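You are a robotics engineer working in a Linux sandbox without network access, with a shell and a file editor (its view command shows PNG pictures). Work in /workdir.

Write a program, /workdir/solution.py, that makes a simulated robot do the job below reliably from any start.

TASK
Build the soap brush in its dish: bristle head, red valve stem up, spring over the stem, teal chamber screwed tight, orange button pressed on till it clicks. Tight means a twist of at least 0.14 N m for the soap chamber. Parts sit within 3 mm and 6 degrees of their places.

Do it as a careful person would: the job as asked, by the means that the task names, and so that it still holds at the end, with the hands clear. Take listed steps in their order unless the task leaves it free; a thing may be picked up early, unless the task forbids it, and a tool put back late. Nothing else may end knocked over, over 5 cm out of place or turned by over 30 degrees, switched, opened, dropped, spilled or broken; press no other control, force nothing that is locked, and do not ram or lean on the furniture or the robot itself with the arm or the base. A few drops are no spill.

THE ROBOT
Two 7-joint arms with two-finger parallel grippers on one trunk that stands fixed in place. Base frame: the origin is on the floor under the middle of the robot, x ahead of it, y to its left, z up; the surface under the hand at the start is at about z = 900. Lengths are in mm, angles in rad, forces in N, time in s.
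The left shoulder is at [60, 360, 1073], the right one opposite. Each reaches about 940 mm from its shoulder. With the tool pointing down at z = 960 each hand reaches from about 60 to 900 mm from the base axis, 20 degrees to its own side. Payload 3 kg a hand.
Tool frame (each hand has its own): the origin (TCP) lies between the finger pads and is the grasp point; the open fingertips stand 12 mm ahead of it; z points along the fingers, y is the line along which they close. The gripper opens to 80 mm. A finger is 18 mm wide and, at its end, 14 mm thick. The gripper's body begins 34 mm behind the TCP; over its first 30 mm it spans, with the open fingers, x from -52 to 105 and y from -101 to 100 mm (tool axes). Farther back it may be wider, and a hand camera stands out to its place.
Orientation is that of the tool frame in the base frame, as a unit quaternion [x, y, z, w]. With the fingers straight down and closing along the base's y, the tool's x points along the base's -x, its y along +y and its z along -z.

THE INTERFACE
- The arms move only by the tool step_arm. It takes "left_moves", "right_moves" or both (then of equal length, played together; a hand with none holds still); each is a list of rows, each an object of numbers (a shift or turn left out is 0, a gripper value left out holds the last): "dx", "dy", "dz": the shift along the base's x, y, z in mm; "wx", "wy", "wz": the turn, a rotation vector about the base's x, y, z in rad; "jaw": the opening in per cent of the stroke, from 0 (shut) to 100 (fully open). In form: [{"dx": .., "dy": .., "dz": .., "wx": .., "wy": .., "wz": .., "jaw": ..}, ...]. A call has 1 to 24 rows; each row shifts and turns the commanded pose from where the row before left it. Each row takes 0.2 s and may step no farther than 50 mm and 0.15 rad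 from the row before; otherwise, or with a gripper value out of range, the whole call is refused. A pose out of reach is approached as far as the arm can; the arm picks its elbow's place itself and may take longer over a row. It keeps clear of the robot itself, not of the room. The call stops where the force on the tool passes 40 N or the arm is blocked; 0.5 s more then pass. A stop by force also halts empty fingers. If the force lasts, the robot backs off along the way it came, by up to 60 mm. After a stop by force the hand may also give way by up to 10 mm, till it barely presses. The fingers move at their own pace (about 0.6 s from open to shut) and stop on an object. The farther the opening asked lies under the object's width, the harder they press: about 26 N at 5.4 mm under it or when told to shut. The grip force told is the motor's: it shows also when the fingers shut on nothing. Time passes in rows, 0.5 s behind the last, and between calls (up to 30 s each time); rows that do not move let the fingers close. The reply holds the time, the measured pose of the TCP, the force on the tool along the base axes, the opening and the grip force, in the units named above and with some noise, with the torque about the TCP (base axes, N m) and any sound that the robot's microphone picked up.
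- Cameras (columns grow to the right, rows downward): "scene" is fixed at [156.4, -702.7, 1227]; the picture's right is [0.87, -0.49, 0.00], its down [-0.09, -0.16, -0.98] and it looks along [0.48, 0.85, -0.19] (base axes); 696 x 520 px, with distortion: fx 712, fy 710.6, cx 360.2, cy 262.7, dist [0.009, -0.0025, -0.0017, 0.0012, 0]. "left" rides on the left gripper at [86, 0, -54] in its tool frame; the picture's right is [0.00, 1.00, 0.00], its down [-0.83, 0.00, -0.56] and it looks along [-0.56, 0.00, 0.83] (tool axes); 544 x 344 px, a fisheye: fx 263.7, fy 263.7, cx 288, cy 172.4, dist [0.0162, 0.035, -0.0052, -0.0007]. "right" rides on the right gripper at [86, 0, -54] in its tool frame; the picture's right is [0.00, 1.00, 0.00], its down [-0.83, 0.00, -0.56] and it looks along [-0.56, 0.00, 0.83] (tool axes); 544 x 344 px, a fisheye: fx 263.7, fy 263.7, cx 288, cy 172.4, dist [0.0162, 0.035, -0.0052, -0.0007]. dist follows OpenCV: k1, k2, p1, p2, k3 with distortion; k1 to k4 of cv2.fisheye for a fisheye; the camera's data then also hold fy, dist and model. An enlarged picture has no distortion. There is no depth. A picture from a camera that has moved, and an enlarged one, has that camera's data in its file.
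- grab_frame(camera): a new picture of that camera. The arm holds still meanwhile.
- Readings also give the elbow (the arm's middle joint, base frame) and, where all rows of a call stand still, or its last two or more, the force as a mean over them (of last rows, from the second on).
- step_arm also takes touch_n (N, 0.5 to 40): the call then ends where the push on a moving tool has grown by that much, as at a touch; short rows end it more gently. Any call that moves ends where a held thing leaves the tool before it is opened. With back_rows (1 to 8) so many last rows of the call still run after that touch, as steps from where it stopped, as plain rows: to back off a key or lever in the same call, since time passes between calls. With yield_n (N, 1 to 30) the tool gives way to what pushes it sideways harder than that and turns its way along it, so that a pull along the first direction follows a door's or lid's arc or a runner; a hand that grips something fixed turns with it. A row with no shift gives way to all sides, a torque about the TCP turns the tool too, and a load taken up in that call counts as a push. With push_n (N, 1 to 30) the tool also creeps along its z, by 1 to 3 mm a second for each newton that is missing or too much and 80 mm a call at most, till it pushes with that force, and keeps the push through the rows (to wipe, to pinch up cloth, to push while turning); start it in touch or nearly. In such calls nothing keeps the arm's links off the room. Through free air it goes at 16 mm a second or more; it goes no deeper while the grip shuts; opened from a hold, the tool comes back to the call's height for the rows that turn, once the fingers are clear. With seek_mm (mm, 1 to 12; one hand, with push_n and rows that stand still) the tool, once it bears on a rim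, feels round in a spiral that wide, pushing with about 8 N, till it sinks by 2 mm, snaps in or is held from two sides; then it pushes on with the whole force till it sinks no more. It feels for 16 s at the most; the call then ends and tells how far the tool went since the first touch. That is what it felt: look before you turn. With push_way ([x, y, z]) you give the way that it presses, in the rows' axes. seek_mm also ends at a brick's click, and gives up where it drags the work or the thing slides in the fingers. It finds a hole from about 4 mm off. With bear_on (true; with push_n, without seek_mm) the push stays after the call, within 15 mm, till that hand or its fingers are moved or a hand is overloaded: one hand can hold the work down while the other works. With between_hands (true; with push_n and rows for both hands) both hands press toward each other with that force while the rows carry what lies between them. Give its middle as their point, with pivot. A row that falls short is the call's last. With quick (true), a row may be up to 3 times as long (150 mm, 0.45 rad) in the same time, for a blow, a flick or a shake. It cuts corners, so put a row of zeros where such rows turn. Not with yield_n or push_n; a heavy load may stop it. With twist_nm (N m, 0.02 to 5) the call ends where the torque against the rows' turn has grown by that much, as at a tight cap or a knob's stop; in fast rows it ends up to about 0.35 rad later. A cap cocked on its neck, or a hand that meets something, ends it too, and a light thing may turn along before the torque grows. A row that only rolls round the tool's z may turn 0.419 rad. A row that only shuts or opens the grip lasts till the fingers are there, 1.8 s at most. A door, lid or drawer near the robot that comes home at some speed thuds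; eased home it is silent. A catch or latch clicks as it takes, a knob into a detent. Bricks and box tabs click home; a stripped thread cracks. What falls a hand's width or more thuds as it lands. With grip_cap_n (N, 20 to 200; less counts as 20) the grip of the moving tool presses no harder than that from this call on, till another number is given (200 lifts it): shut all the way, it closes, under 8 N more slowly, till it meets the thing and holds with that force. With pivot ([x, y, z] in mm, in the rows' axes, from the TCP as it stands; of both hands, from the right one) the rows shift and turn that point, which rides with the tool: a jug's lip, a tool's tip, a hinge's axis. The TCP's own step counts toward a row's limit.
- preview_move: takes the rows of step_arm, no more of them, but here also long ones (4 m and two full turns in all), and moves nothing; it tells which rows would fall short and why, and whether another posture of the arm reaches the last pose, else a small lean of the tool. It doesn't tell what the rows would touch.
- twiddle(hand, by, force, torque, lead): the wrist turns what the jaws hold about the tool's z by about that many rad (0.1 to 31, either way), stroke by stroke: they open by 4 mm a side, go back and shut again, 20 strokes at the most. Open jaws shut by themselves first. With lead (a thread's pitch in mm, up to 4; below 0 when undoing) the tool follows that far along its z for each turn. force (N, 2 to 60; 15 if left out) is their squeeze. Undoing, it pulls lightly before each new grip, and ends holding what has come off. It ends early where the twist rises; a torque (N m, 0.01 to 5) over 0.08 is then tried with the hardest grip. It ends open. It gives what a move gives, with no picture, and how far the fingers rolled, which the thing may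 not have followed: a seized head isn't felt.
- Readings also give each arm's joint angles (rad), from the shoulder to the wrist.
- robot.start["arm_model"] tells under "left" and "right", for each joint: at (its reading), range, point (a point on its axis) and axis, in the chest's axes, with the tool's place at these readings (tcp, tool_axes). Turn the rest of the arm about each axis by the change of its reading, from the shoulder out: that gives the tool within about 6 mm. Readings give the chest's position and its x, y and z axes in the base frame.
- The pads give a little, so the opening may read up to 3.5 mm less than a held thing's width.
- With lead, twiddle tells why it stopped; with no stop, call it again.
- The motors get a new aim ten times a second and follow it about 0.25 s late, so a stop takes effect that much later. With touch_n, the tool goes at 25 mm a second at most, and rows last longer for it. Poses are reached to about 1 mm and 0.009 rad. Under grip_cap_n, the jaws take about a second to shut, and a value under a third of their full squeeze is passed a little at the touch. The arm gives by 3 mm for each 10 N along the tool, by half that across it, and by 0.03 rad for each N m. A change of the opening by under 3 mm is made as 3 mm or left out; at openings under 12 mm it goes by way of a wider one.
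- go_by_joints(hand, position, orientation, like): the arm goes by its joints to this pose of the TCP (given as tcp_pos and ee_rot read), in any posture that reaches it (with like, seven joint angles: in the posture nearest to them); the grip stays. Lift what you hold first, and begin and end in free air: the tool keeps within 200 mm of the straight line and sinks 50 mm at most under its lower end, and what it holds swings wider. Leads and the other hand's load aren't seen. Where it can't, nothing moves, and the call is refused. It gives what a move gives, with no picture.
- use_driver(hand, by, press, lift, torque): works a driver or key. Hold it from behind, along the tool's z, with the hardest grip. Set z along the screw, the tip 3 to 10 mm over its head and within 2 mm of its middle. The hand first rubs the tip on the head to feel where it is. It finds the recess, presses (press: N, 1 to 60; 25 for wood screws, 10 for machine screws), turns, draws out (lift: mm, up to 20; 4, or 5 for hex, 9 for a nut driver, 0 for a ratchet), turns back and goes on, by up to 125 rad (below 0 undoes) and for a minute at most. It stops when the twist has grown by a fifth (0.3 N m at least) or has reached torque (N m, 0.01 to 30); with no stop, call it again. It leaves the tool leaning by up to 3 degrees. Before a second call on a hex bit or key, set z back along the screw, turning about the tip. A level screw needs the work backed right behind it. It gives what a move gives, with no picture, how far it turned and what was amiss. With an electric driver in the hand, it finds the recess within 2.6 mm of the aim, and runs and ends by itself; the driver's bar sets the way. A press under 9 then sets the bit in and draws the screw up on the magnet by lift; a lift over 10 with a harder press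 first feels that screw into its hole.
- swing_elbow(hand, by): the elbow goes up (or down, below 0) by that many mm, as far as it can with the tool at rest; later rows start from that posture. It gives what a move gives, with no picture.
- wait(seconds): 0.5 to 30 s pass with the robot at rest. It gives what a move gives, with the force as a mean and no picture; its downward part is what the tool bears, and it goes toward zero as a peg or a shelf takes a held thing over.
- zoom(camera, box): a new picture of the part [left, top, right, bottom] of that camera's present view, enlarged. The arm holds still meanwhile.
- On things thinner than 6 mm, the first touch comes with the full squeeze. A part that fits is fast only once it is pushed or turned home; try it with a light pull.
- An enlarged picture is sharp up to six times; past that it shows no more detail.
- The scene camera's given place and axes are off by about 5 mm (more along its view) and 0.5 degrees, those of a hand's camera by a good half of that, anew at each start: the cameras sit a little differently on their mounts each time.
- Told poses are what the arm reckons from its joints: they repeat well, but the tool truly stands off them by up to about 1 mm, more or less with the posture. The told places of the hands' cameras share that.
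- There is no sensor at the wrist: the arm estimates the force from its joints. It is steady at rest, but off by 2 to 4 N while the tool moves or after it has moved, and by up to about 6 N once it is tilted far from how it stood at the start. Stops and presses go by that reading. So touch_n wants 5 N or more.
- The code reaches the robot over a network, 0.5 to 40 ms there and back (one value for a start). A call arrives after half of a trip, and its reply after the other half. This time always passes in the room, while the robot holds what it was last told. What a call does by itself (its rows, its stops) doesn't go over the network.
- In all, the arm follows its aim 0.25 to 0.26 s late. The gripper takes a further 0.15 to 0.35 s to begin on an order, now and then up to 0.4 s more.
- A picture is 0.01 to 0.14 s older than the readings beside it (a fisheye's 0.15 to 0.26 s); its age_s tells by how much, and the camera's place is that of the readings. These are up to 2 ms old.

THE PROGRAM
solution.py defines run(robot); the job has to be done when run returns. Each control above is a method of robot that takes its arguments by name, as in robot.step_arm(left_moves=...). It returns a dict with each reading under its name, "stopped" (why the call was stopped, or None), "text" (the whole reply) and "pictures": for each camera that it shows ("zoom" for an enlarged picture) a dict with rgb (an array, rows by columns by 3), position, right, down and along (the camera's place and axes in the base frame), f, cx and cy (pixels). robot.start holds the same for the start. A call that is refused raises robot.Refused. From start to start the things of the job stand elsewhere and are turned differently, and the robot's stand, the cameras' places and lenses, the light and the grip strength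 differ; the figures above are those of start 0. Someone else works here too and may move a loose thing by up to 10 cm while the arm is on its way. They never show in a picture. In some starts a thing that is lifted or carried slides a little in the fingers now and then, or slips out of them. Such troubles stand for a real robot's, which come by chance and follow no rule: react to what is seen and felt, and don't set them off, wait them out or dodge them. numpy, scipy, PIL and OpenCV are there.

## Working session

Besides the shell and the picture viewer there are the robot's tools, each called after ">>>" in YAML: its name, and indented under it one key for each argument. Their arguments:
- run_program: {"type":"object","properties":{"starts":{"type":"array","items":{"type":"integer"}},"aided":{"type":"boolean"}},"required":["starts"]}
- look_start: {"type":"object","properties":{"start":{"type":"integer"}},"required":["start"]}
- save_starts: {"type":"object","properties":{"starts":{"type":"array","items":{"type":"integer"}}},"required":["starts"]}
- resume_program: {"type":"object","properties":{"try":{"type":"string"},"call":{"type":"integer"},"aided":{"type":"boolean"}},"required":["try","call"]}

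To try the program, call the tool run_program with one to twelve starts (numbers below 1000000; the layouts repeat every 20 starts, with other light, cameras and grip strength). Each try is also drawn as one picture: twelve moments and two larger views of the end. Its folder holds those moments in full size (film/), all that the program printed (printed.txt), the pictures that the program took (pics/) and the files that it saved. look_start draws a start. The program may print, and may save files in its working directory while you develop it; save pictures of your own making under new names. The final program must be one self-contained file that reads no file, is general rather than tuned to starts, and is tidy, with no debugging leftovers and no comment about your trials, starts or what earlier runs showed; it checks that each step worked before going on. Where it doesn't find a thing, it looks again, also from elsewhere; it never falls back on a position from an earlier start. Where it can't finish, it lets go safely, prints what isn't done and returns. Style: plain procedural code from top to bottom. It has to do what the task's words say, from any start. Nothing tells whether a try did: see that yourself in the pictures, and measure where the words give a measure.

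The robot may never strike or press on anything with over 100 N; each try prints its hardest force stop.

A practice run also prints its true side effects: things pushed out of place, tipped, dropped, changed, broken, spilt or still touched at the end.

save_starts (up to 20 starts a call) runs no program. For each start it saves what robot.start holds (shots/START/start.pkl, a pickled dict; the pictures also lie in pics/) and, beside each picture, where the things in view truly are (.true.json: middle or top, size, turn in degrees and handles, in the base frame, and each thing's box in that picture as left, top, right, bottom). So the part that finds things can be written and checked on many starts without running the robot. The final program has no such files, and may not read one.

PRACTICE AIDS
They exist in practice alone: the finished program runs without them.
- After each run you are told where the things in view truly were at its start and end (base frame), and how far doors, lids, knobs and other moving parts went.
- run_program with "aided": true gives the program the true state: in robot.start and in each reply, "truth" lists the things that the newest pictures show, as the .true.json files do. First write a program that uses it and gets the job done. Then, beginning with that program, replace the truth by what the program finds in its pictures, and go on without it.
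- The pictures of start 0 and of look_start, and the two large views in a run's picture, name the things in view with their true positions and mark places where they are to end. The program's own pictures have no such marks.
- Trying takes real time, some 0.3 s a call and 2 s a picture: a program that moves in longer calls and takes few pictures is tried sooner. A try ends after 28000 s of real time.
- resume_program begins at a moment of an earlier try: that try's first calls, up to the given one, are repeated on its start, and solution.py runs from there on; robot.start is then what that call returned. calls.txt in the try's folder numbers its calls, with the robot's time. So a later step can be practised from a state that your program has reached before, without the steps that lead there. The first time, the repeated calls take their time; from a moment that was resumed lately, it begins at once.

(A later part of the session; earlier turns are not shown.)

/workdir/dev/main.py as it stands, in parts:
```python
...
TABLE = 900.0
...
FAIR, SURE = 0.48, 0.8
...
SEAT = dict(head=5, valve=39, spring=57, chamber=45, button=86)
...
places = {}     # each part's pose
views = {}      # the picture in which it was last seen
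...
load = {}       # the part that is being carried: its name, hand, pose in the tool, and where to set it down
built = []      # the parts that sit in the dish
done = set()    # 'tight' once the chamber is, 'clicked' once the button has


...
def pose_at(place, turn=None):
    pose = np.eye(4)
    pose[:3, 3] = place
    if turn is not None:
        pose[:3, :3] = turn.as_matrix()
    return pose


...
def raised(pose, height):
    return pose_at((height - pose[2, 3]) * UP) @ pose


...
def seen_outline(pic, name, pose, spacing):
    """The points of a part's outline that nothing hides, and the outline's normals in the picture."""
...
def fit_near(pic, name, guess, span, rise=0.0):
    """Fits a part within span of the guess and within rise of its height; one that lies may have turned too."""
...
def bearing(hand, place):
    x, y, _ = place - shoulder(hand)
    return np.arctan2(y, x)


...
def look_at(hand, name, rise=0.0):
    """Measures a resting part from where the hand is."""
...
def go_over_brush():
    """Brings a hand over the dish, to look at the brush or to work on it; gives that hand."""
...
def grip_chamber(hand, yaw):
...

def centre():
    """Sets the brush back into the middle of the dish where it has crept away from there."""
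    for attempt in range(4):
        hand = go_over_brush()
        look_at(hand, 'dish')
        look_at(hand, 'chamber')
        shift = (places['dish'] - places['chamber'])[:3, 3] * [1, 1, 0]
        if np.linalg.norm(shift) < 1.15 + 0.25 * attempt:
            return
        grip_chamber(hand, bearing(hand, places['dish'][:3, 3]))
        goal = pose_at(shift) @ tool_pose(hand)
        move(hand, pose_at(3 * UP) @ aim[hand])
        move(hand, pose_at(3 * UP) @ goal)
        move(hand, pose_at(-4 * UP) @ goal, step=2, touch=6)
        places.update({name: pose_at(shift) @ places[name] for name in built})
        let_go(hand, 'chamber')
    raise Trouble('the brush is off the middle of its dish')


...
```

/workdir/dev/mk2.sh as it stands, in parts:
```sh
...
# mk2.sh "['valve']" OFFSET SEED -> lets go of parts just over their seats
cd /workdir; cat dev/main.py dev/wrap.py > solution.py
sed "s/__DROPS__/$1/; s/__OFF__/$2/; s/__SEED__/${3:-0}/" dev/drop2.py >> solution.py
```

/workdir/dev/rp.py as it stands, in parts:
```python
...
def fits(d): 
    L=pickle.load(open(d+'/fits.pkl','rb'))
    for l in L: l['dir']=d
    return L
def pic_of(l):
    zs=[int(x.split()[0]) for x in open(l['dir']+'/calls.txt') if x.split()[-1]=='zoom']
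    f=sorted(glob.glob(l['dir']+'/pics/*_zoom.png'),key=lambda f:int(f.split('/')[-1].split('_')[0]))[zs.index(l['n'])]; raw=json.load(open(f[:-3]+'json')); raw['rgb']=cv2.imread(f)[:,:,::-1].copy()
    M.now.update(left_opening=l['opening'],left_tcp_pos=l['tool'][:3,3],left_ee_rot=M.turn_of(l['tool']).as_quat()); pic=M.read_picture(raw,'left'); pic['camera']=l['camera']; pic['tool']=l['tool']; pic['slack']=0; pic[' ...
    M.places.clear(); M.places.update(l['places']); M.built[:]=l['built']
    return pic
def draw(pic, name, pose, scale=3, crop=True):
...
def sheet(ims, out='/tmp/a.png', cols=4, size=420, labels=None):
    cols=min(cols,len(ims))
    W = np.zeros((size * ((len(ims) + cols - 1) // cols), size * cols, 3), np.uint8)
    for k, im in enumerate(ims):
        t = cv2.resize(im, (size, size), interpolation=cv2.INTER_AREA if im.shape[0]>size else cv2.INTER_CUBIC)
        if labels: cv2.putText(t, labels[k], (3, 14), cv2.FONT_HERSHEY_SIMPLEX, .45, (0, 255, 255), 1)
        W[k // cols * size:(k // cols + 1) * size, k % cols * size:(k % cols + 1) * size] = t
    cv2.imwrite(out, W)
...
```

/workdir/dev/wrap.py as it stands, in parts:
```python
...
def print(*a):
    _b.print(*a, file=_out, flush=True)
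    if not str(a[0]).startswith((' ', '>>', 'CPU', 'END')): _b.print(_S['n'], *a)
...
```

>>> run_program:
  starts: [124,125,126,127,128,129,130,131,132,133,134,135]
  aided: false

```text
start 124: the program ran to its end; ended at 232 s after 143 calls; force stops 0; side effects: none; picture: runs/050_start124/film.png
truly, at the start (base frame, mm): brush dish middle [593.0, -14.0, 908.0], turned -180.0 degrees; bristle head middle [622.0, 183.0, 923.0], turned 93.0 degrees; brush valve middle [558.0, 102.0, 922.0], turned -37.0 degrees; valve spring middle [741.0, 46.0, 912.0], turned -91.0 degrees; soap chamber middle [739.0, -112.0, 926.0], turned 14.0 degrees; push button middle [627.0, 89.0, 912.0], turned -140.0 degrees; kitchen scale tare button middle [847.0, 21.0, 919.0], slid to -0.0 (shut 0.0, open 2.0)
truly, at the end (base frame, mm): brush dish middle [593.0, -14.0, 908.0], turned 179.0 degrees; bristle head middle [594.0, -14.0, 928.0], turned 34.0 degrees; brush valve middle [594.0, -14.0, 961.0], turned -86.0 degrees; valve spring middle [596.0, -14.0, 969.0], turned -173.0 degrees; soap chamber middle [594.0, -14.0, 965.0], turned -53.0 degrees; push button middle [594.0, -13.0, 998.0], turned -131.0 degrees; kitchen scale tare button middle [847.0, 21.0, 919.0], slid to -0.0 (shut 0.0, open 2.0); dish cloth middle [895.0, -172.0, 904.0], its own corners [[800.0, -78.0, 903.0], [801.0, -267.0, 904.0], [989.0, -264.0, 903.0], [987.0, -80.0, 903.0]], 100% lying open; kitchen scale middle [930.0, 80.0, 909.0], turned -87.0 degrees
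truly, parts that move: kitchen scale tare button slides from 0 (shut) to 2 (open) mm: -0 at the start, -0 to -0 on the way, -0 at the end; left crockery cupboard door turns from 0 (shut) to 100 (open) degrees: 0 at the start, 0 to 0 on the way, 0 at the end; blender speed dial turns from 0 (shut) to 120 (open) degrees: 0 at the start, 0 to 0 on the way, 0 at the end; dial turns from 0 (shut) to 355 (open) degrees: 0 at the start, 0 to 0 on the way, 0 at the end
142 The brush is built.

start 125: the program ran to its end; ended at 274 s after 167 calls; force stops 0; side effects: none; picture: runs/050_start125/film.png
truly, at the start (base frame, mm): brush dish middle [392.0, 21.0, 908.0], turned -114.0 degrees; bristle head middle [615.0, -84.0, 923.0], turned 119.0 degrees; brush valve middle [540.0, 4.0, 922.0], turned 78.0 degrees; valve spring middle [488.0, 84.0, 912.0], turned 30.0 degrees; soap chamber middle [501.0, -68.0, 926.0], turned 152.0 degrees; push button middle [541.0, -134.0, 912.0], turned 50.0 degrees; kitchen scale middle [601.0, 219.0, 909.0], turned -42.0 degrees; kitchen scale tare button middle [584.0, 119.0, 919.0], slid to -0.0 (shut 0.0, open 2.0); knob middle [749.0, 425.0, 1175.0], turned -45.0 degrees; kitchen roll middle [749.0, 425.0, 1024.0], turned -45.0 degrees; milk jug middle [799.0, 269.0, 950.0], turned -135.0 degrees; mug of coffee middle [902.0, -138.0, 947.0], turned -75.0 degrees; kitchen roll stand middle [749.0, 425.0, 1037.0], turned -45.0 degrees; dish cloth middle [755.0, 16.0, 904.0], its own corners [[621.0, 16.0, 903.0], [755.0, -117.0, 904.0], [886.0, 18.0, 903.0], [754.0, 146.0, 903.0]], 100% lying open
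truly, at the end (base frame, mm): brush dish middle [392.0, 21.0, 908.0], turned -116.0 degrees; bristle head middle [393.0, 20.0, 928.0], turned 65.0 degrees; brush valve middle [393.0, 20.0, 961.0], turned 50.0 degrees; valve spring middle [392.0, 19.0, 969.0], turned -62.0 degrees; soap chamber middle [393.0, 20.0, 965.0], turned 152.0 degrees; push button middle [393.0, 20.0, 997.0], turned -41.0 degrees; kitchen scale tare button middle [584.0, 119.0, 919.0], slid to -0.0 (shut 0.0, open 2.0); kitchen scale middle [601.0, 219.0, 909.0], turned -42.0 degrees; dish cloth middle [755.0, 16.0, 904.0], its own corners [[621.0, 16.0, 903.0], [755.0, -117.0, 904.0], [886.0, 18.0, 903.0], [754.0, 146.0, 903.0]], 100% lying open
truly, parts that move: kitchen scale tare button slides from 0 (shut) to 2 (open) mm: -0 at the start, -0 to -0 on the way, -0 at the end; blender speed dial turns from 0 (shut) to 120 (open) degrees: 0 at the start, 0 to 0 on the way, 0 at the end; dial turns from 0 (shut) to 355 (open) degrees: 0 at the start, 0 to 0 on the way, 0 at the end; left crockery cupboard door turns from 0 (shut) to 100 (open) degrees: 0 at the start, 0 to 0 on the way, 0 at the end
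60 Trouble: the chamber is not where it was seen.
166 The brush is built.

start 126: the program ran to its end; ended at 284 s after 159 calls; force stops 0; side effects: none; picture: runs/050_start126/film.png
truly, at the start (base frame, mm): brush dish middle [497.0, 75.0, 908.0], turned -36.0 degrees; bristle head middle [534.0, 189.0, 923.0], turned -133.0 degrees; brush valve middle [528.0, -39.0, 922.0], turned -73.0 degrees; valve spring middle [441.0, 19.0, 912.0], turned -42.0 degrees; soap chamber middle [585.0, -81.0, 926.0], turned 72.0 degrees; push button middle [701.0, 4.0, 912.0], turned 42.0 degrees; kitchen scale tare button middle [655.0, 189.0, 919.0], slid to -0.0 (shut 0.0, open 2.0); kitchen scale middle [672.0, 290.0, 909.0], turned -42.0 degrees
truly, at the end (base frame, mm): brush dish middle [498.0, 75.0, 908.0], turned -37.0 degrees; bristle head middle [497.0, 75.0, 928.0], turned 177.0 degrees; brush valve middle [497.0, 75.0, 961.0], turned -108.0 degrees; valve spring middle [497.0, 74.0, 969.0], turned -75.0 degrees; soap chamber middle [497.0, 75.0, 965.0], turned 33.0 degrees; push button middle [497.0, 75.0, 997.0], turned -37.0 degrees; kitchen scale tare button middle [655.0, 189.0, 919.0], slid to -0.0 (shut 0.0, open 2.0); kitchen scale middle [672.0, 290.0, 909.0], turned -42.0 degrees; dish cloth middle [825.0, 86.0, 904.0], its own corners [[692.0, 86.0, 903.0], [826.0, -47.0, 904.0], [957.0, 89.0, 903.0], [825.0, 217.0, 903.0]], 100% lying open
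truly, parts that move: kitchen scale tare button slides from 0 (shut) to 2 (open) mm: -0 at the start, -0 to -0 on the way, -0 at the end; blender speed dial turns from 0 (shut) to 120 (open) degrees: 0 at the start, 0 to 0 on the way, 0 at the end; left crockery cupboard door turns from 0 (shut) to 100 (open) degrees: 0 at the start, 0 to 0 on the way, 0 at the end; dial turns from 0 (shut) to 355 (open) degrees: 0 at the start, 0 to 0 on the way, 0 at the end
52 Trouble: the fingers did not close on the spring.
158 The brush is built.

start 127: the program ran to its end; ended at 363 s after 219 calls; force stops 0; side effects: none; picture: runs/050_start127/film.png
truly, at the start (base frame, mm): brush dish middle [416.0, -71.0, 908.0], turned 63.0 degrees; bristle head middle [365.0, 54.0, 923.0], turned -175.0 degrees; brush valve middle [376.0, 163.0, 922.0], turned -7.0 degrees; valve spring middle [607.0, -132.0, 912.0], turned 65.0 degrees; soap chamber middle [558.0, -81.0, 926.0], turned 155.0 degrees; push button middle [508.0, -8.0, 912.0], turned -30.0 degrees; kitchen scale tare button middle [584.0, 118.0, 919.0], slid to -0.0 (shut 0.0, open 2.0); kitchen scale middle [601.0, 219.0, 909.0], turned -42.0 degrees; knob middle [750.0, 424.0, 1175.0], turned -45.0 degrees; kitchen roll middle [750.0, 424.0, 1024.0], turned -45.0 degrees; milk jug middle [799.0, 269.0, 950.0], turned -135.0 degrees; dish cloth middle [755.0, 16.0, 904.0], its own corners [[621.0, 16.0, 903.0], [755.0, -118.0, 904.0], [886.0, 18.0, 903.0], [755.0, 146.0, 903.0]], 100% lying open
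truly, at the end (base frame, mm): brush dish middle [417.0, -72.0, 908.0], turned 60.0 degrees; bristle head middle [418.0, -72.0, 928.0], turned -11.0 degrees; brush valve middle [418.0, -72.0, 961.0], turned -142.0 degrees; valve spring middle [418.0, -73.0, 969.0], turned -24.0 degrees; soap chamber middle [418.0, -72.0, 965.0], turned 99.0 degrees; push button middle [418.0, -72.0, 997.0], turned -71.0 degrees; kitchen scale tare button middle [584.0, 118.0, 919.0], slid to -0.0 (shut 0.0, open 2.0); kitchen scale middle [601.0, 219.0, 909.0], turned -42.0 degrees; dish cloth middle [755.0, 16.0, 904.0], its own corners [[621.0, 16.0, 903.0], [755.0, -118.0, 904.0], [886.0, 18.0, 903.0], [755.0, 146.0, 903.0]], 100% lying open
truly, parts that move: kitchen scale tare button slides from 0 (shut) to 2 (open) mm: -0 at the start, -0 to -0 on the way, -0 at the end; left crockery cupboard door turns from 0 (shut) to 100 (open) degrees: 0 at the start, 0 to 0 on the way, 0 at the end; blender speed dial turns from 0 (shut) to 120 (open) degrees: 0 at the start, 0 to 0 on the way, 0 at the end; dial turns from 0 (shut) to 355 (open) degrees: 0 at the start, 0 to 0 on the way, 0 at the end
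29 Trouble: the head is not where it was seen.
57 Trouble: the head slipped out of the fingers.
218 The brush is built.

start 128: the program ran to its end; ended at 245 s after 160 calls; force stops 0; side effects: none; picture: runs/050_start128/film.png
truly, at the start (base frame, mm): brush dish middle [581.0, -94.0, 908.0], turned 41.0 degrees; bristle head middle [461.0, 164.0, 923.0], turned 65.0 degrees; brush valve middle [458.0, 14.0, 922.0], turned -26.0 degrees; valve spring middle [629.0, 141.0, 912.0], turned -50.0 degrees; soap chamber middle [641.0, 4.0, 926.0], turned -97.0 degrees; push button middle [516.0, 55.0, 912.0], turned -147.0 degrees; kitchen scale tare button middle [655.0, 189.0, 919.0], slid to -0.0 (shut 0.0, open 2.0); kitchen scale middle [672.0, 290.0, 909.0], turned -42.0 degrees; dish cloth middle [825.0, 86.0, 904.0], its own corners [[692.0, 86.0, 903.0], [826.0, -47.0, 904.0], [957.0, 89.0, 903.0], [825.0, 217.0, 903.0]], 100% lying open; blender speed dial middle [931.0, 182.0, 985.0], turned to 0.0 degrees (shut 0.0, open 120.0)
truly, at the end (base frame, mm): brush dish middle [582.0, -95.0, 908.0], turned 39.0 degrees; bristle head middle [582.0, -94.0, 928.0], turned 4.0 degrees; brush valve middle [582.0, -94.0, 961.0], turned -72.0 degrees; valve spring middle [582.0, -94.0, 969.0], turned -116.0 degrees; soap chamber middle [582.0, -94.0, 965.0], turned -71.0 degrees; push button middle [582.0, -94.0, 997.0], turned -164.0 degrees; kitchen scale tare button middle [655.0, 189.0, 919.0], slid to -0.0 (shut 0.0, open 2.0); dish cloth middle [825.0, 86.0, 904.0], its own corners [[692.0, 86.0, 903.0], [826.0, -47.0, 904.0], [957.0, 89.0, 903.0], [825.0, 217.0, 903.0]], 100% lying open; mug of coffee middle [972.0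, -67.0, 947.0], turned -75.0 degrees
truly, parts that move: kitchen scale tare button slides from 0 (shut) to 2 (open) mm: -0 at the start, -0 to -0 on the way, -0 at the end; blender speed dial turns from 0 (shut) to 120 (open) degrees: 0 at the start, 0 to 0 on the way, 0 at the end; left crockery cupboard door turns from 0 (shut) to 100 (open) degrees: 0 at the start, 0 to 0 on the way, 0 at the end; dial turns from 0 (shut) to 355 (open) degrees: 0 at the start, 0 to 0 on the way, 0 at the end
159 The brush is built.

start 129: the program ran to its end; ended at 264 s after 164 calls; force stops 0; side effects: none; picture: runs/050_start129/film.png
truly, at the start (base frame, mm): brush dish middle [598.0, 73.0, 908.0], turned -81.0 degrees; bristle head middle [593.0, 185.0, 923.0], turned 57.0 degrees; brush valve middle [712.0, -33.0, 922.0], turned -178.0 degrees; valve spring middle [526.0, -5.0, 912.0], turned -4.0 degrees; soap chamber middle [585.0, -74.0, 926.0], turned -42.0 degrees; push button middle [708.0, 60.0, 912.0], turned 174.0 degrees; kitchen scale tare button middle [797.0, 70.0, 919.0], slid to -0.0 (shut 0.0, open 2.0); kitchen scale middle [880.0, 130.0, 909.0], turned -87.0 degrees; mug of coffee middle [840.0, -335.0, 947.0], turned -120.0 degrees; dish cloth middle [845.0, -123.0, 904.0], its own corners [[750.0, -28.0, 903.0], [751.0, -217.0, 904.0], [939.0, -214.0, 903.0], [937.0, -31.0, 903.0]], 100% lying open
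truly, at the end (base frame, mm): brush dish middle [598.0, 73.0, 908.0], turned -84.0 degrees; bristle head middle [598.0, 73.0, 928.0], turned 74.0 degrees; brush valve middle [598.0, 74.0, 961.0], turned 47.0 degrees; valve spring middle [597.0, 73.0, 969.0], turned -86.0 degrees; soap chamber middle [598.0, 73.0, 965.0], turned -168.0 degrees; push button middle [598.0, 73.0, 997.0], turned -159.0 degrees; kitchen scale tare button middle [797.0, 70.0, 919.0], slid to -0.0 (shut 0.0, open 2.0); kitchen scale middle [880.0, 130.0, 909.0], turned -87.0 degrees; dish cloth middle [845.0, -123.0, 904.0], its own corners [[750.0, -28.0, 903.0], [751.0, -217.0, 904.0], [939.0, -214.0, 903.0], [937.0, -31.0, 903.0]], 100% lying open
truly, parts that move: kitchen scale tare button slides from 0 (shut) to 2 (open) mm: -0 at the start, -0 to -0 on the way, -0 at the end; blender speed dial turns from 0 (shut) to 120 (open) degrees: 0 at the start, 0 to 0 on the way, 0 at the end; dial turns from 0 (shut) to 355 (open) degrees: 0 at the start, 0 to 0 on the way, 0 at the end; left crockery cupboard door turns from 0 (shut) to 100 (open) degrees: 0 at the start, 0 to 0 on the way, 0 at the end
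26 Trouble: the head is not where it was seen.
163 The brush is built.

start 130: the program ran to its end; ended at 344 s after 194 calls; force stops 0; side effects: none; picture: runs/050_start130/film.png
truly, at the start (base frame, mm): brush dish middle [407.0, 13.0, 908.0], turned -151.0 degrees; bristle head middle [365.0, 135.0, 923.0], turned -60.0 degrees; brush valve middle [320.0, 73.0, 922.0], turned 177.0 degrees; valve spring middle [588.0, 69.0, 912.0], turned -135.0 degrees; soap chamber middle [479.0, 155.0, 926.0], turned -126.0 degrees; push button middle [641.0, 15.0, 912.0], turned 99.0 degrees; kitchen scale tare button middle [584.0, 189.0, 919.0], slid to -0.0 (shut 0.0, open 2.0); kitchen scale middle [601.0, 290.0, 909.0], turned -42.0 degrees; knob middle [749.0, 495.0, 1175.0], turned -45.0 degrees; dish cloth middle [754.0, 87.0, 904.0], its own corners [[621.0, 87.0, 903.0], [755.0, -47.0, 904.0], [886.0, 89.0, 903.0], [754.0, 217.0, 903.0]], 100% lying open; kitchen roll middle [749.0, 495.0, 1024.0], turned -45.0 degrees; milk jug middle [799.0, 340.0, 950.0], turned -135.0 degrees
truly, at the end (base frame, mm): brush dish middle [408.0, 12.0, 908.0], turned -152.0 degrees; bristle head middle [408.0, 13.0, 928.0], turned -166.0 degrees; brush valve middle [407.0, 13.0, 961.0], turned -156.0 degrees; valve spring middle [408.0, 13.0, 969.0], turned 142.0 degrees; soap chamber middle [408.0, 13.0, 965.0], turned -95.0 degrees; push button middle [408.0, 13.0, 997.0], turned 173.0 degrees; kitchen scale tare button middle [584.0, 189.0, 919.0], slid to -0.0 (shut 0.0, open 2.0); kitchen scale middle [601.0, 290.0, 909.0], turned -42.0 degrees; dish cloth middle [754.0, 87.0, 904.0], its own corners [[621.0, 87.0, 903.0], [755.0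, -47.0, 904.0], [886.0, 89.0, 903.0], [754.0, 217.0, 903.0]], 100% lying open
truly, parts that move: kitchen scale tare button slides from 0 (shut) to 2 (open) mm: -0 at the start, -0 to -0 on the way, -0 at the end; blender speed dial turns from 0 (shut) to 120 (open) degrees: 0 at the start, 0 to 0 on the way, 0 at the end; dial turns from 0 (shut) to 355 (open) degrees: 0 at the start, 0 to 0 on the way, 0 at the end; left crockery cupboard door turns from 0 (shut) to 100 (open) degrees: 0 at the start, 0 to 0 on the way, 0 at the end
41 Trouble: the head is not where it was seen.
193 The brush is built.

start 131: the program ran to its end; ended at 222 s after 141 calls; force stops 0; side effects: none; picture: runs/050_start131/film.png
truly, at the start (base frame, mm): brush dish middle [418.0, 19.0, 908.0], turned 50.0 degrees; bristle head middle [303.0, 55.0, 923.0], turned 92.0 degrees; brush valve middle [526.0, -166.0, 922.0], turned 89.0 degrees; valve spring middle [586.0, -79.0, 912.0], turned -124.0 degrees; soap chamber middle [485.0, -61.0, 926.0], turned -129.0 degrees; push button middle [545.0, 37.0, 912.0], turned -155.0 degrees; kitchen scale tare button middle [584.0, 119.0, 919.0], slid to -0.0 (shut 0.0, open 2.0); kitchen scale middle [601.0, 219.0, 909.0], turned -42.0 degrees; knob middle [749.0, 425.0, 1175.0], turned -45.0 degrees; blender speed dial middle [861.0, 112.0, 985.0], turned to 0.0 degrees (shut 0.0, open 120.0); blender jug middle [944.0, 159.0, 1153.0], turned -45.0 degrees; dish cloth middle [755.0, 16.0, 904.0], its own corners [[621.0, 16.0, 903.0], [755.0, -117.0, 904.0], [886.0, 18.0, 903.0], [754.0, 146.0, 903.0]], 100% lying open; milk jug middle [799.0, 269.0, 950.0], turned -135.0 degrees; kitchen roll middle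 [749.0, 425.0, 1024.0], turned -45.0 degrees; blender middle [926.0, 177.0, 975.0], turned -45.0 degrees; kitchen roll stand middle [749.0, 425.0, 1037.0], turned -45.0 degrees
truly, at the end (base frame, mm): brush dish middle [419.0, 19.0, 908.0], turned 48.0 degrees; bristle head middle [419.0, 19.0, 928.0], turned 47.0 degrees; brush valve middle [420.0, 19.0, 961.0], turned 65.0 degrees; valve spring middle [420.0, 19.0, 969.0], turned -168.0 degrees; soap chamber middle [419.0, 19.0, 965.0], turned 156.0 degrees; push button middle [419.0, 19.0, 997.0], turned -147.0 degrees; kitchen scale tare button middle [584.0, 119.0, 919.0], slid to -0.0 (shut 0.0, open 2.0); kitchen scale middle [601.0, 219.0, 909.0], turned -42.0 degrees; knob middle [749.0, 425.0, 1175.0], turned -45.0 degrees; dish cloth middle [755.0, 16.0, 904.0], its own corners [[621.0, 16.0, 903.0], [755.0, -117.0, 904.0], [886.0, 18.0, 903.0], [754.0, 146.0, 903.0]], 100% lying open; kitchen roll middle [749.0, 425.0, 1024.0], turned -45.0 degrees
truly, parts that move: kitchen scale tare button slides from 0 (shut) to 2 (open) mm: -0 at the start, -0 to -0 on the way, -0 at the end; blender speed dial turns from 0 (shut) to 120 (open) degrees: 0 at the start, 0 to 0 on the way, 0 at the end; dial turns from 0 (shut) to 355 (open) degrees: 0 at the start, 0 to 0 on the way, 0 at the end; left crockery cupboard door turns from 0 (shut) to 100 (open) degrees: 0 at the start, 0 to 0 on the way, 0 at the end
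140 The brush is built.

start 132: the program ran to its end; ended at 222 s after 142 calls; force stops 0; side effects: none; picture: runs/050_start132/film.png
truly, at the start (base frame, mm): brush dish middle [455.0, -39.0, 908.0], turned 122.0 degrees; bristle head middle [448.0, 156.0, 923.0], turned 49.0 degrees; brush valve middle [407.0, 34.0, 922.0], turned 62.0 degrees; valve spring middle [551.0, -104.0, 912.0], turned 18.0 degrees; soap chamber middle [633.0, -65.0, 926.0], turned -156.0 degrees; push button middle [564.0, 4.0, 912.0], turned 167.0 degrees; kitchen scale tare button middle [620.0, 154.0, 919.0], slid to -0.0 (shut 0.0, open 2.0); kitchen scale middle [636.0, 255.0, 909.0], turned -42.0 degrees
truly, at the end (base frame, mm): brush dish middle [456.0, -39.0, 908.0], turned 120.0 degrees; bristle head middle [456.0, -39.0, 928.0], turned -17.0 degrees; brush valve middle [456.0, -38.0, 961.0], turned 11.0 degrees; valve spring middle [455.0, -38.0, 969.0], turned -79.0 degrees; soap chamber middle [456.0, -39.0, 965.0], turned 146.0 degrees; push button middle [456.0, -39.0, 997.0], turned -128.0 degrees; kitchen scale tare button middle [620.0, 154.0, 919.0], slid to -0.0 (shut 0.0, open 2.0); kitchen scale middle [636.0, 255.0, 909.0], turned -42.0 degrees; dish cloth middle [790.0, 51.0, 904.0], its own corners [[656.0, 51.0, 903.0], [790.0, -82.0, 904.0], [922.0, 53.0, 903.0], [790.0, 181.0, 903.0]], 100% lying open
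truly, parts that move: kitchen scale tare button slides from 0 (shut) to 2 (open) mm: -0 at the start, -0 to -0 on the way, -0 at the end; blender speed dial turns from 0 (shut) to 120 (open) degrees: 0 at the start, 0 to 0 on the way, 0 at the end; dial turns from 0 (shut) to 355 (open) degrees: 0 at the start, 0 to 0 on the way, 0 at the end
141 The brush is built.

start 133: the program ran to its end; ended at 210 s after 135 calls; force stops 0; side effects: none; picture: runs/050_start133/film.png
truly, at the start (base frame, mm): brush dish middle [441.0, 141.0, 908.0], turned 154.0 degrees; bristle head middle [361.0, 218.0, 923.0], turned -177.0 degrees; brush valve middle [535.0, 79.0, 922.0], turned -63.0 degrees; valve spring middle [413.0, -28.0, 912.0], turned -49.0 degrees; soap chamber middle [571.0, -46.0, 926.0], turned -169.0 degrees; push button middle [461.0, -59.0, 912.0], turned 20.0 degrees; kitchen scale middle [601.0, 290.0, 909.0], turned -42.0 degrees; kitchen scale tare button middle [584.0, 189.0, 919.0], slid to -0.0 (shut 0.0, open 2.0); kitchen roll middle [749.0, 495.0, 1024.0], turned -45.0 degrees; milk jug middle [799.0, 340.0, 950.0], turned -135.0 degrees; dish cloth middle [754.0, 87.0, 904.0], its own corners [[621.0, 87.0, 903.0], [755.0, -47.0, 904.0], [886.0, 89.0, 903.0], [754.0, 217.0, 903.0]], 100% lying open; kitchen roll stand middle [749.0, 495.0, 1037.0], turned -45.0 degrees; mug of coffee middle [902.0, -67.0, 947.0], turned -75.0 degrees; blender speed dial middle [861.0, 182.0, 985.0], turned to 0.0 degrees (shut 0.0, open 120.0); blender jug middle [944.0, 230.0, 1153.0], turned -45.0 degrees
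truly, at the end (base frame, mm): brush dish middle [441.0, 141.0, 908.0], turned 152.0 degrees; bristle head middle [441.0, 141.0, 928.0], turned 140.0 degrees; brush valve middle [442.0, 141.0, 961.0], turned -107.0 degrees; valve spring middle [442.0, 141.0, 969.0], turned -120.0 degrees; soap chamber middle [441.0, 141.0, 965.0], turned 176.0 degrees; push button middle [442.0, 142.0, 998.0], turned -39.0 degrees; kitchen scale tare button middle [584.0, 189.0, 919.0], slid to -0.0 (shut 0.0, open 2.0); kitchen scale middle [601.0, 290.0, 909.0], turned -42.0 degrees; dish cloth middle [754.0, 87.0, 904.0], its own corners [[621.0, 87.0, 903.0], [755.0, -47.0, 904.0], [886.0, 89.0, 903.0], [754.0, 217.0, 903.0]], 100% lying open
truly, parts that move: kitchen scale tare button slides from 0 (shut) to 2 (open) mm: -0 at the start, -0 to -0 on the way, -0 at the end; blender speed dial turns from 0 (shut) to 120 (open) degrees: 0 at the start, 0 to 0 on the way, 0 at the end; dial turns from 0 (shut) to 355 (open) degrees: 0 at the start, 0 to 0 on the way, 0 at the end; left crockery cupboard door turns from 0 (shut) to 100 (open) degrees: 0 at the start, 0 to 0 on the way, 0 at the end
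134 The brush is built.

start 134: the program ran to its end; ended at 220 s after 132 calls; force stops 0; side effects: none; picture: runs/050_start134/film.png
truly, at the start (base frame, mm): brush dish middle [560.0, -165.0, 908.0], turned -47.0 degrees; bristle head middle [413.0, 92.0, 923.0], turned -18.0 degrees; brush valve middle [462.0, 33.0, 922.0], turned 74.0 degrees; valve spring middle [529.0, -35.0, 912.0], turned 128.0 degrees; soap chamber middle [625.0, -43.0, 926.0], turned -22.0 degrees; push button middle [476.0, -70.0, 912.0], turned 75.0 degrees; knob middle [749.0, 425.0, 1175.0], turned -45.0 degrees; kitchen scale middle [601.0, 219.0, 909.0], turned -42.0 degrees; kitchen scale tare button middle [584.0, 119.0, 919.0], slid to -0.0 (shut 0.0, open 2.0); kitchen roll middle [749.0, 425.0, 1024.0], turned -45.0 degrees; blender jug middle [944.0, 159.0, 1153.0], turned -45.0 degrees; milk jug middle [799.0, 269.0, 950.0], turned -135.0 degrees; blender speed dial middle [861.0, 112.0, 985.0], turned to 0.0 degrees (shut 0.0, open 120.0); dish cloth middle [755.0, 16.0, 904.0], its own corners [[621.0, 16.0, 903.0], [755.0, -117.0, 904.0], [886.0, 18.0, 903.0], [754.0, 146.0, 903.0]], 100% lying open; kitchen roll stand middle [749.0, 425.0, 1037.0], turned -45.0 degrees; blender middle [926.0, 177.0, 975.0], turned -45.0 degrees
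truly, at the end (base frame, mm): brush dish middle [560.0, -165.0, 908.0], turned -50.0 degrees; bristle head middle [560.0, -166.0, 928.0], turned -97.0 degrees; brush valve middle [560.0, -165.0, 961.0], turned 3.0 degrees; valve spring middle [560.0, -165.0, 969.0], turned 19.0 degrees; soap chamber middle [560.0, -166.0, 965.0], turned -13.0 degrees; push button middle [560.0, -166.0, 998.0], turned 77.0 degrees; dish cloth middle [755.0, 16.0, 904.0], its own corners [[621.0, 16.0, 903.0], [755.0, -117.0, 904.0], [886.0, 18.0, 903.0], [754.0, 146.0, 903.0]], 100% lying open; kitchen scale tare button middle [584.0, 119.0, 919.0], slid to -0.0 (shut 0.0, open 2.0); mug of coffee middle [902.0, -138.0, 947.0], turned -75.0 degrees; blender speed dial middle [861.0, 112.0, 985.0], turned to 0.0 degrees (shut 0.0, open 120.0)
truly, parts that move: kitchen scale tare button slides from 0 (shut) to 2 (open) mm: -0 at the start, -0 to -0 on the way, -0 at the end; blender speed dial turns from 0 (shut) to 120 (open) degrees: 0 at the start, 0 to 0 on the way, 0 at the end; dial turns from 0 (shut) to 355 (open) degrees: 0 at the start, 0 to 0 on the way, 0 at the end; left crockery cupboard door turns from 0 (shut) to 100 (open) degrees: 0 at the start, 0 to 0 on the way, 0 at the end
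131 The brush is built.

start 135: the program ran to its end; ended at 242 s after 156 calls; force stops 0; side effects: none; picture: runs/050_start135/film.png
truly, at the start (base frame, mm): brush dish middle [424.0, 89.0, 908.0], turned -41.0 degrees; bristle head middle [381.0, 214.0, 923.0], turned 37.0 degrees; brush valve middle [290.0, 109.0, 922.0], turned -68.0 degrees; valve spring middle [380.0, -16.0, 912.0], turned -7.0 degrees; soap chamber middle [546.0, 44.0, 926.0], turned -107.0 degrees; push button middle [457.0, -9.0, 912.0], turned 63.0 degrees; kitchen scale tare button middle [584.0, 189.0, 919.0], slid to -0.0 (shut 0.0, open 2.0); kitchen scale middle [601.0, 290.0, 909.0], turned -42.0 degrees; knob middle [749.0, 495.0, 1175.0], turned -45.0 degrees; dish cloth middle [754.0, 87.0, 904.0], its own corners [[621.0, 87.0, 903.0], [755.0, -47.0, 904.0], [886.0, 89.0, 903.0], [754.0, 217.0, 903.0]], 100% lying open
truly, at the end (base frame, mm): brush dish middle [424.0, 89.0, 908.0], turned -42.0 degrees; bristle head middle [425.0, 89.0, 928.0], turned -21.0 degrees; brush valve middle [425.0, 89.0, 961.0], turned -103.0 degrees; valve spring middle [426.0, 89.0, 969.0], turned -146.0 degrees; soap chamber middle [425.0, 89.0, 965.0], turned 169.0 degrees; push button middle [425.0, 89.0, 997.0], turned 54.0 degrees; kitchen scale tare button middle [584.0, 189.0, 919.0], slid to -0.0 (shut 0.0, open 2.0); kitchen scale middle [601.0, 290.0, 909.0], turned -42.0 degrees; dish cloth middle [754.0, 87.0, 904.0], its own corners [[621.0, 87.0, 903.0], [755.0, -47.0, 904.0], [886.0, 89.0, 903.0], [754.0, 217.0, 903.0]], 100% lying open
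truly, parts that move: kitchen scale tare button slides from 0 (shut) to 2 (open) mm: -0 at the start, -0 to -0 on the way, -0 at the end; blender speed dial turns from 0 (shut) to 120 (open) degrees: 0 at the start, 0 to 0 on the way, 0 at the end; left crockery cupboard door turns from 0 (shut) to 100 (open) degrees: 0 at the start, 0 to 0 on the way, 0 at the end; dial turns from 0 (shut) to 355 (open) degrees: 0 at the start, 0 to 0 on the way, 0 at the end
155 The brush is built.
```

```bash
cd /workdir; cat dev/rp.py; grep -E "fit_|>>" runs/050_start124/log.txt | cut -c1-150 | sed -n '/put valve/,$p'
```

```text
"""replay helpers: load fits of a run"""
import sys, json, pickle, glob, numpy as np, cv2
sys.path.insert(0,'dev')
import main as M
np.set_printoptions(precision=2,suppress=True,linewidth=200)
NAMES = dict(dish='brush dish', head='bristle head', valve='brush valve', spring='valve spring', chamber='soap chamber', button='push button')
def fits(d): 
    L=pickle.load(open(d+'/fits.pkl','rb'))
    for l in L: l['dir']=d
    return L
def pic_of(l):
    zs=[int(x.split()[0]) for x in open(l['dir']+'/calls.txt') if x.split()[-1]=='zoom']
    f=sorted(glob.glob(l['dir']+'/pics/*_zoom.png'),key=lambda f:int(f.split('/')[-1].split('_')[0]))[zs.index(l['n'])]; raw=json.load(open(f[:-3]+'json')); raw['rgb']=cv2.imread(f)[:,:,::-1].copy()
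    M.now.update(left_opening=l['opening'],left_tcp_pos=l['tool'][:3,3],left_ee_rot=M.turn_of(l['tool']).as_quat()); pic=M.read_picture(raw,'left'); pic['camera']=l['camera']; pic['tool']=l['tool']; pic['slack']=0; pic['holding']=l.get('holding')
    M.places.clear(); M.places.update(l['places']); M.built[:]=l['built']
    return pic
def draw(pic, name, pose, scale=3, crop=True):
    im = cv2.resize(pic['rgb'][:, :, ::-1], None, fx=scale, fy=scale, interpolation=cv2.INTER_CUBIC)
    P, N = M.seen_outline(pic, name, pose, 1.0)
    if not len(P): return im
    px=M.project(pic,P); d,i=pic['tree'].query(np.c_[px,3*M.doubled(N)]); t=pic['weights'][i]*np.exp(-.5*(d/1.2)**2)
    for (u, v), w in zip(px, t):
        cv2.circle(im, (int((u + .5) * scale * 4), int((v + .5) * scale * 4)), 8, (0, 255, 0) if w > .3 else (255, 0, 255), -1, cv2.LINE_AA, 2)
    if crop:
        a=px*scale; c=(a.min(0)+a.max(0))/2; h=(a.max(0)-a.min(0)).max()/2+20*scale
        im=cv2.getRectSubPix(im,(int(2*h),int(2*h)),tuple(map(float,c)))
    return im
def sheet(ims, out='/tmp/a.png', cols=4, size=420, labels=None):
    cols=min(cols,len(ims))
    W = np.zeros((size * ((len(ims) + cols - 1) // cols), size * cols, 3), np.uint8)
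    for k, im in enumerate(ims):
        t = cv2.resize(im, (size, size), interpolation=cv2.INTER_AREA if im.shape[0]>size else cv2.INTER_CUBIC)
        if labels: cv2.putText(t, labels[k], (3, 14), cv2.FONT_HERSHEY_SIMPLEX, .45, (0, 255, 255), 1)
        W[k // cols * size:(k // cols + 1) * size, k % cols * size:(k % cols + 1) * size] = t
    cv2.imwrite(out, W)
if __name__=='__main__':
    ims=[];lab=[]
    for a in sys.argv[1:]:
        if a.startswith('runs'): L=fits(a); continue
        n,_,name=a.partition(':'); crop=not n.endswith('f'); n=int(n.rstrip('f'))
        for l in L:
            if l['n']==n and l['pose'] is not None and (not name or l['name']==name):
                ims.append(draw(pic_of(l),l['name'],l['pose'],crop=crop)); lab.append(f"{l['dir'][5:]} {n} {l['name']} {l['q']:.2f}")
    sheet(ims,labels=lab)
>> put valve
   41   fit_held valve q0.88 [593.7 -13.5 972.9 t0.1] true ? held [ 0.6  0.  35.5] guess [ 0.6 -0.  35.3] 0.0s
   41   fit_near head q0.98 [594.0 -13.9 905.0 t0.0] true ?  0.1s
   46   fit_askew valve q1.12 [594.1 -13.8 939.0 t0.0] true ?  0.0s
>> pick spring
   49   fit_resting spring q1.16 [740.9 45.6 900.0 t0.0] true ?  0.1s
   51   fit_resting spring q1.13 [740.9 45.3 900.0 t0.0] true ?  0.1s
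>> put spring
   57   fit_held spring q1.08 [594.5 -13.2 1005.1 t0.2] true ? held [ 0.  -0.  20.9] guess [ 0.   0.  21.2] 0.0s
   57   fit_near valve q1.14 [594.4 -13.8 939.0 t0.0] true ?  0.0s
   62   fit_askew spring q1.17 [594.6 -13.1 957.0 t0.0] true ?  0.1s
>> pick chamber
   65   fit_resting dish q1.15 [593.4 -16.0 899.9 t0.0] true ?  0.3s
   67   fit_resting dish q1.18 [594.9 -14.4 899.7 t0.0] true ?  0.2s
   69   fit_resting dish q1.20 [593.6 -12.5 899.6 t0.0] true ?  0.2s
   72   fit_resting chamber q1.06 [739.3 -112.2 900.0 t0.0] true ?  0.0s
>> put chamber
   78   fit_held chamber q0.87 [594.4 -13.8 1005.6 t0.2] true ? held [-0.1  0.6 28.7] guess [-0.1  0.  28.7] 0.1s
   78   fit_near head q1.01 [593.8 -14.0 905.0 t0.0] true ?  0.1s
   84   fit_askew chamber q0.92 [593.7 -13.4 945.0 t0.0] true ?  0.1s
>> screw
   85   fit_resting chamber q0.93 [593.7 -13.4 945.0 t0.0] true ?  0.1s
  116   fit_resting chamber q0.92 [594.5 -14.1 939.3 t0.0] true ?  0.2s
>> centre
  117   fit_resting dish q1.17 [593.5 -14.0 900.0 t0.0] true ?  0.1s
  118   fit_resting chamber q0.92 [594.5 -14.1 939.3 t0.0] true ?  0.1s
>> pick button
  122   fit_resting button q1.25 [627.3 89.5 900.0 t0.0] true ?  0.0s
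>> put button
  128   fit_held button q0.80 [594.5 -13.3 1013.5 t0.2] true ? held [ 0.2  0.5 18.1] guess [ 0.2  0.  18. ] 0.0s
  128   fit_near chamber q0.97 [593.4 -13.3 939.3 t0.0] true ?  0.1s
  133   fit_askew button q0.85 [594.2 -12.8 986.0 t0.0] true ?  0.0s
>> press
  134   fit_resting button q1.16 [593.6 -13.1 986.7 t0.0] true ?  0.1s
>> centre
  140   fit_resting dish q1.13 [593.1 -13.9 900.0 t0.0] true ?  0.1s
  141   fit_resting chamber q1.03 [593.9 -13.6 939.3 t0.0] true ?  0.1s
  142   fit_askew button q1.16 [593.8 -13.4 986.7 t0.0] true ?  0.0s
>> free_hands
```

```bash
cd /workdir && sed -n '/>> press/,/>> centre/p' runs/050_start124/log.txt | cut -c1-190; sed -n '/>> press/,/>> centre/p' runs/050_start125/log.txt | cut -c1-190
```

```text
>> press
  134   fit_resting button q1.16 [593.6 -13.1 986.7 t0.0] true ?  0.1s
  135 t222 r n3  [ 593.4  -12.6 1036.3] yaw33 lean0.3 o53.6 F[0.9 0.1 0.6] Tz-0.05  
  136 t224 r n1  [ 593.6  -13.5 1036. ] yaw33 lean0.5 o0.0 F[ 0.2  0.5 -0.1] Tz0.0  
  137 t228 r n17 {'touch_n': 12} [ 593.9  -12.9 1022. ] yaw33 lean0.1 o0.0 F[0.2 0.  2.6] Tz-0.03 STOP stopped in row 16 (right HEARD snap
  138 t229 r n3  [ 593.3  -13.9 1035.7] yaw33 lean0.2 o0.0 F[ 1.2 -0.6 -0.4] Tz0.1  
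  139 t230 r n1  [ 593.4  -13.9 1035.7] yaw33 lean0.2 o72.2 F[ 1.3 -0.6 -0.5] Tz0.09  
>> centre
>> press
  158   fit_resting button q1.08 [392.9 20.6 986.4 t0.0] true ?  0.1s
  159 t264 l n12  [ 392.3   21.  1035.1] yaw-46 lean0.3 o54.3 F[-1.  -0.5  0. ] Tz0.15  
  160 t266 l n1  [ 392.3   20.9 1035.1] yaw-46 lean0.3 o0.0 F[-1.  -0.5  0. ] Tz0.13  
  161 t269 l n16 {'touch_n': 12} [ 392.8   19.7 1020.9] yaw-46 lean0.3 o0.0 F[-1.1 -0.6  0.9] Tz0.05 STOP stopped in row 15 (left  HEARD snap
  162 t270 l n3  [ 392.6   21.7 1035.9] yaw-46 lean0.3 o0.0 F[-0.9  0.7 -1. ] Tz-0.25  
  163 t272 l n1  [ 392.6   21.7 1035.9] yaw-46 lean0.3 o72.3 F[-0.9  0.8 -0.8] Tz-0.24  
>> centre
```

```bash
cd /workdir && cat > dev/sprstat.py <<'E'
import sys,glob,re,time; sys.path.insert(0,'dev')
from rp import *
ims=[];lab=[];out=[]
for d in sorted(glob.glob(sys.argv[1])):
    L=fits(d)
    c=[l for l in L if l['name']=='chamber' and l['f']=='fit_resting' and 'button' not in l['built'] and 'chamber' in l['built'] and l['pose'][2,3]<941]
    if not c: continue
    l=c[-1]; pic=pic_of(l); M.places['chamber']=l['pose']
    for n in ('head','valve','spring'): M.places[n]=M.pose_at([*l['pose'][:2,3],M.TABLE+M.SEAT[n]])
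    t=time.time(); pose,q=M.fit_near(pic,'spring',M.places['spring'],3)
    m=(pose-l['pose'])[:2,3]; T=L[-1]['truth']
    rel=lambda T: np.array(T['valve spring']['centre'][:2])-np.array(T['soap chamber']['centre'][:2]) if T else np.zeros(2)*np.nan
    print(d[5:],f'q{q:.2f}',len(M.seen_outline(pic,'spring',pose,1.0)[0]),m,'true then',rel(l['truth']),'end',rel(T))
    out.append([*m,*rel(l['truth']),*rel(T),q])
    ims.append(draw(pic,'spring',pose)); lab.append(f'{d[5:]} {q:.2f}')
O=np.array(out); r=lambda a: np.sqrt(np.nanmean((a**2).sum(1)))
print('meas',r(O[:,:2]),'meas-then',r(O[:,:2]-O[:,2:4]),'meas-end',r(O[:,:2]-O[:,4:6]),'end',r(O[:,4:6]))
sheet(ims[:12],labels=lab[:12],size=300)
E
python3 dev/sprstat.py 'runs/04[268]_start*'
```

```text
042_start60 q0.93 97 [ 0.26 -0.47] true then [ 0. -1.] end [ 0. -1.]
042_start61 q0.99 69 [-0.87 -0.5 ] true then [-1. -1.] end [-1. -1.]
042_start62 q1.35 76 [-0.31 -0.24] true then [0. 0.] end [0. 0.]
042_start63 q1.17 66 [-1.  -0.5] true then [-1. -1.] end [-1.  0.]
042_start64 q1.22 91 [0.3  0.24] true then [0. 0.] end [0. 1.]
042_start65 q1.10 75 [-0.26  0.74] true then [-1.  1.] end [0. 1.]
042_start66 q1.15 57 [-0.71 -1.05] true then [-1. -1.] end [-1. -1.]
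042_start67 q1.08 52 [-1.19 -0.69] true then [-1. -1.] end [-1.  0.]
042_start68 q1.03 93 [0.09 0.79] true then [0. 1.] end [0. 1.]
042_start69 q1.17 99 [ 0.89 -1.17] true then [ 0. -1.] end [ 0. -1.]
042_start70 q0.96 91 [ 0.78 -0.56] true then [ 1. -1.] end [ 1. -1.]
042_start71 q1.01 92 [-0.33 -0.46] true then [0. 0.] end [-11.  23.]
046_start72 q0.94 52 [1.6  0.91] true then [2. 1.] end [1. 1.]
046_start73 q0.98 86 [0.14 0.08] true then [0. 1.] end [0. 0.]
046_start74 q1.14 83 [0.35 0.78] true then [1. 1.] end [1. 1.]
046_start75 q1.06 90 [ 0.56 -0.17] true then [1. 0.] end [1. 0.]
046_start76 q1.12 83 [0.25 0.46] true then [0. 1.] end [0. 1.]
046_start77 q1.17 85 [0.98 0.3 ] true then [0. 0.] end [1. 0.]
046_start78 q1.11 90 [ 0.12 -0.05] true then [0. 0.] end [0. 0.]
046_start79 q1.19 92 [0.46 0.27] true then [0. 0.] end [0. 0.]
046_start80 q1.23 85 [ 0.02 -0.3 ] true then [0. 0.] end [0. 0.]
046_start81 q1.06 74 [-0.4   0.12] true then [-1.  0.] end [0. 0.]
046_start82 q1.20 71 [-0.29 -1.02] true then [ 0. -1.] end [-1. -1.]
046_start83 q1.01 82 [-0.09 -0.26] true then [0. 0.] end [0. 0.]
048_start101 q1.06 52 [-0.25 -0.5 ] true then [ 0. -1.] end [-1.  0.]
048_start103 q1.05 92 [0.27 0.47] true then [0. 0.] end [0. 0.]
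048_start107 q1.13 75 [-1.03  0.25] true then [-1.  0.] end [-1.  0.]
meas 0.8669834313223279 meas-then 0.5494486280059679 meas-end 4.98716215915889 end 4.996294923537136
```

```bash
cd /workdir && python3 - <<'E'
s=open('dev/main.py').read()
old=s[s.index("def centre():"):s.index("        grip_chamber(hand, bearing(hand, places['dish'][:3, 3]))")]
new='''def centre():
    """Sets the brush back into the middle of the dish where it, or the spring in it, stands too far from there."""
    for attempt in range(4):
        hand = go_over_brush()
        look_at(hand, 'dish')
        look_at(hand, 'chamber')
        if 'button' not in built:
            pose, quality = fit_near(views['chamber'], 'spring', raised(places['chamber'], TABLE + SEAT['spring']), 2)
            stray[:] = (pose - places['chamber'])[:2, 3] * (quality > FAIR)
        errors = (places['chamber'] - places['dish'])[:2, 3] + np.outer([0, 1], stray)
        if np.linalg.norm(errors, axis=1).max() < 1.5 + 0.25 * attempt:
            return
        shift = np.r_[-errors.mean(0), 0]
'''
s=s.replace(old,new)
s=s.replace("""built = []      # the parts that sit in the dish
""","""built = []      # the parts that sit in the dish
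stray = [0, 0]  # how far the spring, which has some play on the stem, stands off the chamber's axis
""")
open('dev/main.py','w').write(s)
E
sed -n '/^def centre/,/^def free_hands/p' dev/main.py; awk 'length>120' dev/main.py
sed -i "s/^    for n in ('head','valve','spring'): M.places.*$//; s/M.fit_near(pic,'spring',M.places\['spring'\],3)/M.fit_near(pic,'spring',M.raised(l['pose'],957),2)/" dev/sprstat.py; python3 dev/sprstat.py 'runs/04[268]_start*' | awk '{printf "%s ", $2} END {print; }'; python3 dev/sprstat.py 'runs/0[45][90]_start1*' 2>/dev/null | cut -d't' -f1-3
```

```text
def centre():
    """Sets the brush back into the middle of the dish where it, or the spring in it, stands too far from there."""
    for attempt in range(4):
        hand = go_over_brush()
        look_at(hand, 'dish')
        look_at(hand, 'chamber')
        if 'button' not in built:
            pose, quality = fit_near(views['chamber'], 'spring', raised(places['chamber'], TABLE + SEAT['spring']), 2)
            stray[:] = (pose - places['chamber'])[:2, 3] * (quality > FAIR)
        errors = (places['chamber'] - places['dish'])[:2, 3] + np.outer([0, 1], stray)
        if np.linalg.norm(errors, axis=1).max() < 1.5 + 0.25 * attempt:
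            return
        shift = np.r_[-errors.mean(0), 0]
        grip_chamber(hand, bearing(hand, places['dish'][:3, 3]))
        goal = pose_at(shift) @ tool_pose(hand)
        move(hand, pose_at(3 * UP) @ aim[hand])
        move(hand, pose_at(3 * UP) @ goal)
        move(hand, pose_at(-4 * UP) @ goal, step=2, touch=6)
        places.update({name: pose_at(shift) @ places[name] for name in built})
        let_go(hand, 'chamber')
    raise Trouble('the brush is off the middle of its dish')


def free_hands():
q0.94 q0.99 q1.46 q1.17 q1.27 q1.08 q1.07 q0.80 q1.11 q1.11 q0.96 q1.01 q0.95 q0.98 q1.19 q0.99 q1.20 q1.18 q1.10 q1.13 q1.35 q1.14 q1.19 q1.01 q0.96 q1.07 q1.10 0.8764784576764062 meas 0.8764784576764062 meas-then 0.5863775673794412 meas-end 4.993105549808801 end 4.996294923537136
049_start112 q1.28 62 [0.36 1.4 ] 
049_start113 q0.97 86 [ 1.55 -0.93] 
049_start114 q1.07 79 [ 0.51 -0.27] 
049_start115 q1.06 59 [-1.01 -0.78] 
049_start116 q1.19 52 [-0.98  0.88] 
049_start117 q1.26 71 [ 0.15 -0.69] 
049_start118 q1.11 93 [-0.07 -0.13] 
049_start119 q1.05 82 [-0.05 -0.45] 
049_start120 q1.02 59 [-0.15 -0.49] 
049_start121 q1.00 76 [-0.85 -0.03] 
049_start122 q0.80 75 [-0.07 -1.11] 
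049_start123 q0.86 85 [-0.45  0.79] 
050_start124 q1.23 61 [ 1.3  -0.66] 
050_start125 q0.98 87 [-0.49 -0.95] 
050_start126 q1.24 54 [-0.19 -1.44] 
050_start127 q0.85 94 [ 0.67 -0.5 ] 
050_start128 q1.11 69 [-0.49  0.02] 
050_start129 q1.15 57 [-1.2  -0.01] 
050_start130 q0.89 89 [ 0.11 -0.11] 
050_start131 q1.18 85 [ 0.68 -0.37] 
050_start132 q1.07 81 [0.12 0.31] 
050_start133 q0.96 72 [ 1.29 -0.72] 
050_start134 q1.11 75 [-0.5   1.53] 
050_start135 q1.03 120 [ 1.74 -0.8 ] 
meas 1.113159601196265 meas-then nan meas-end nan end nan
```

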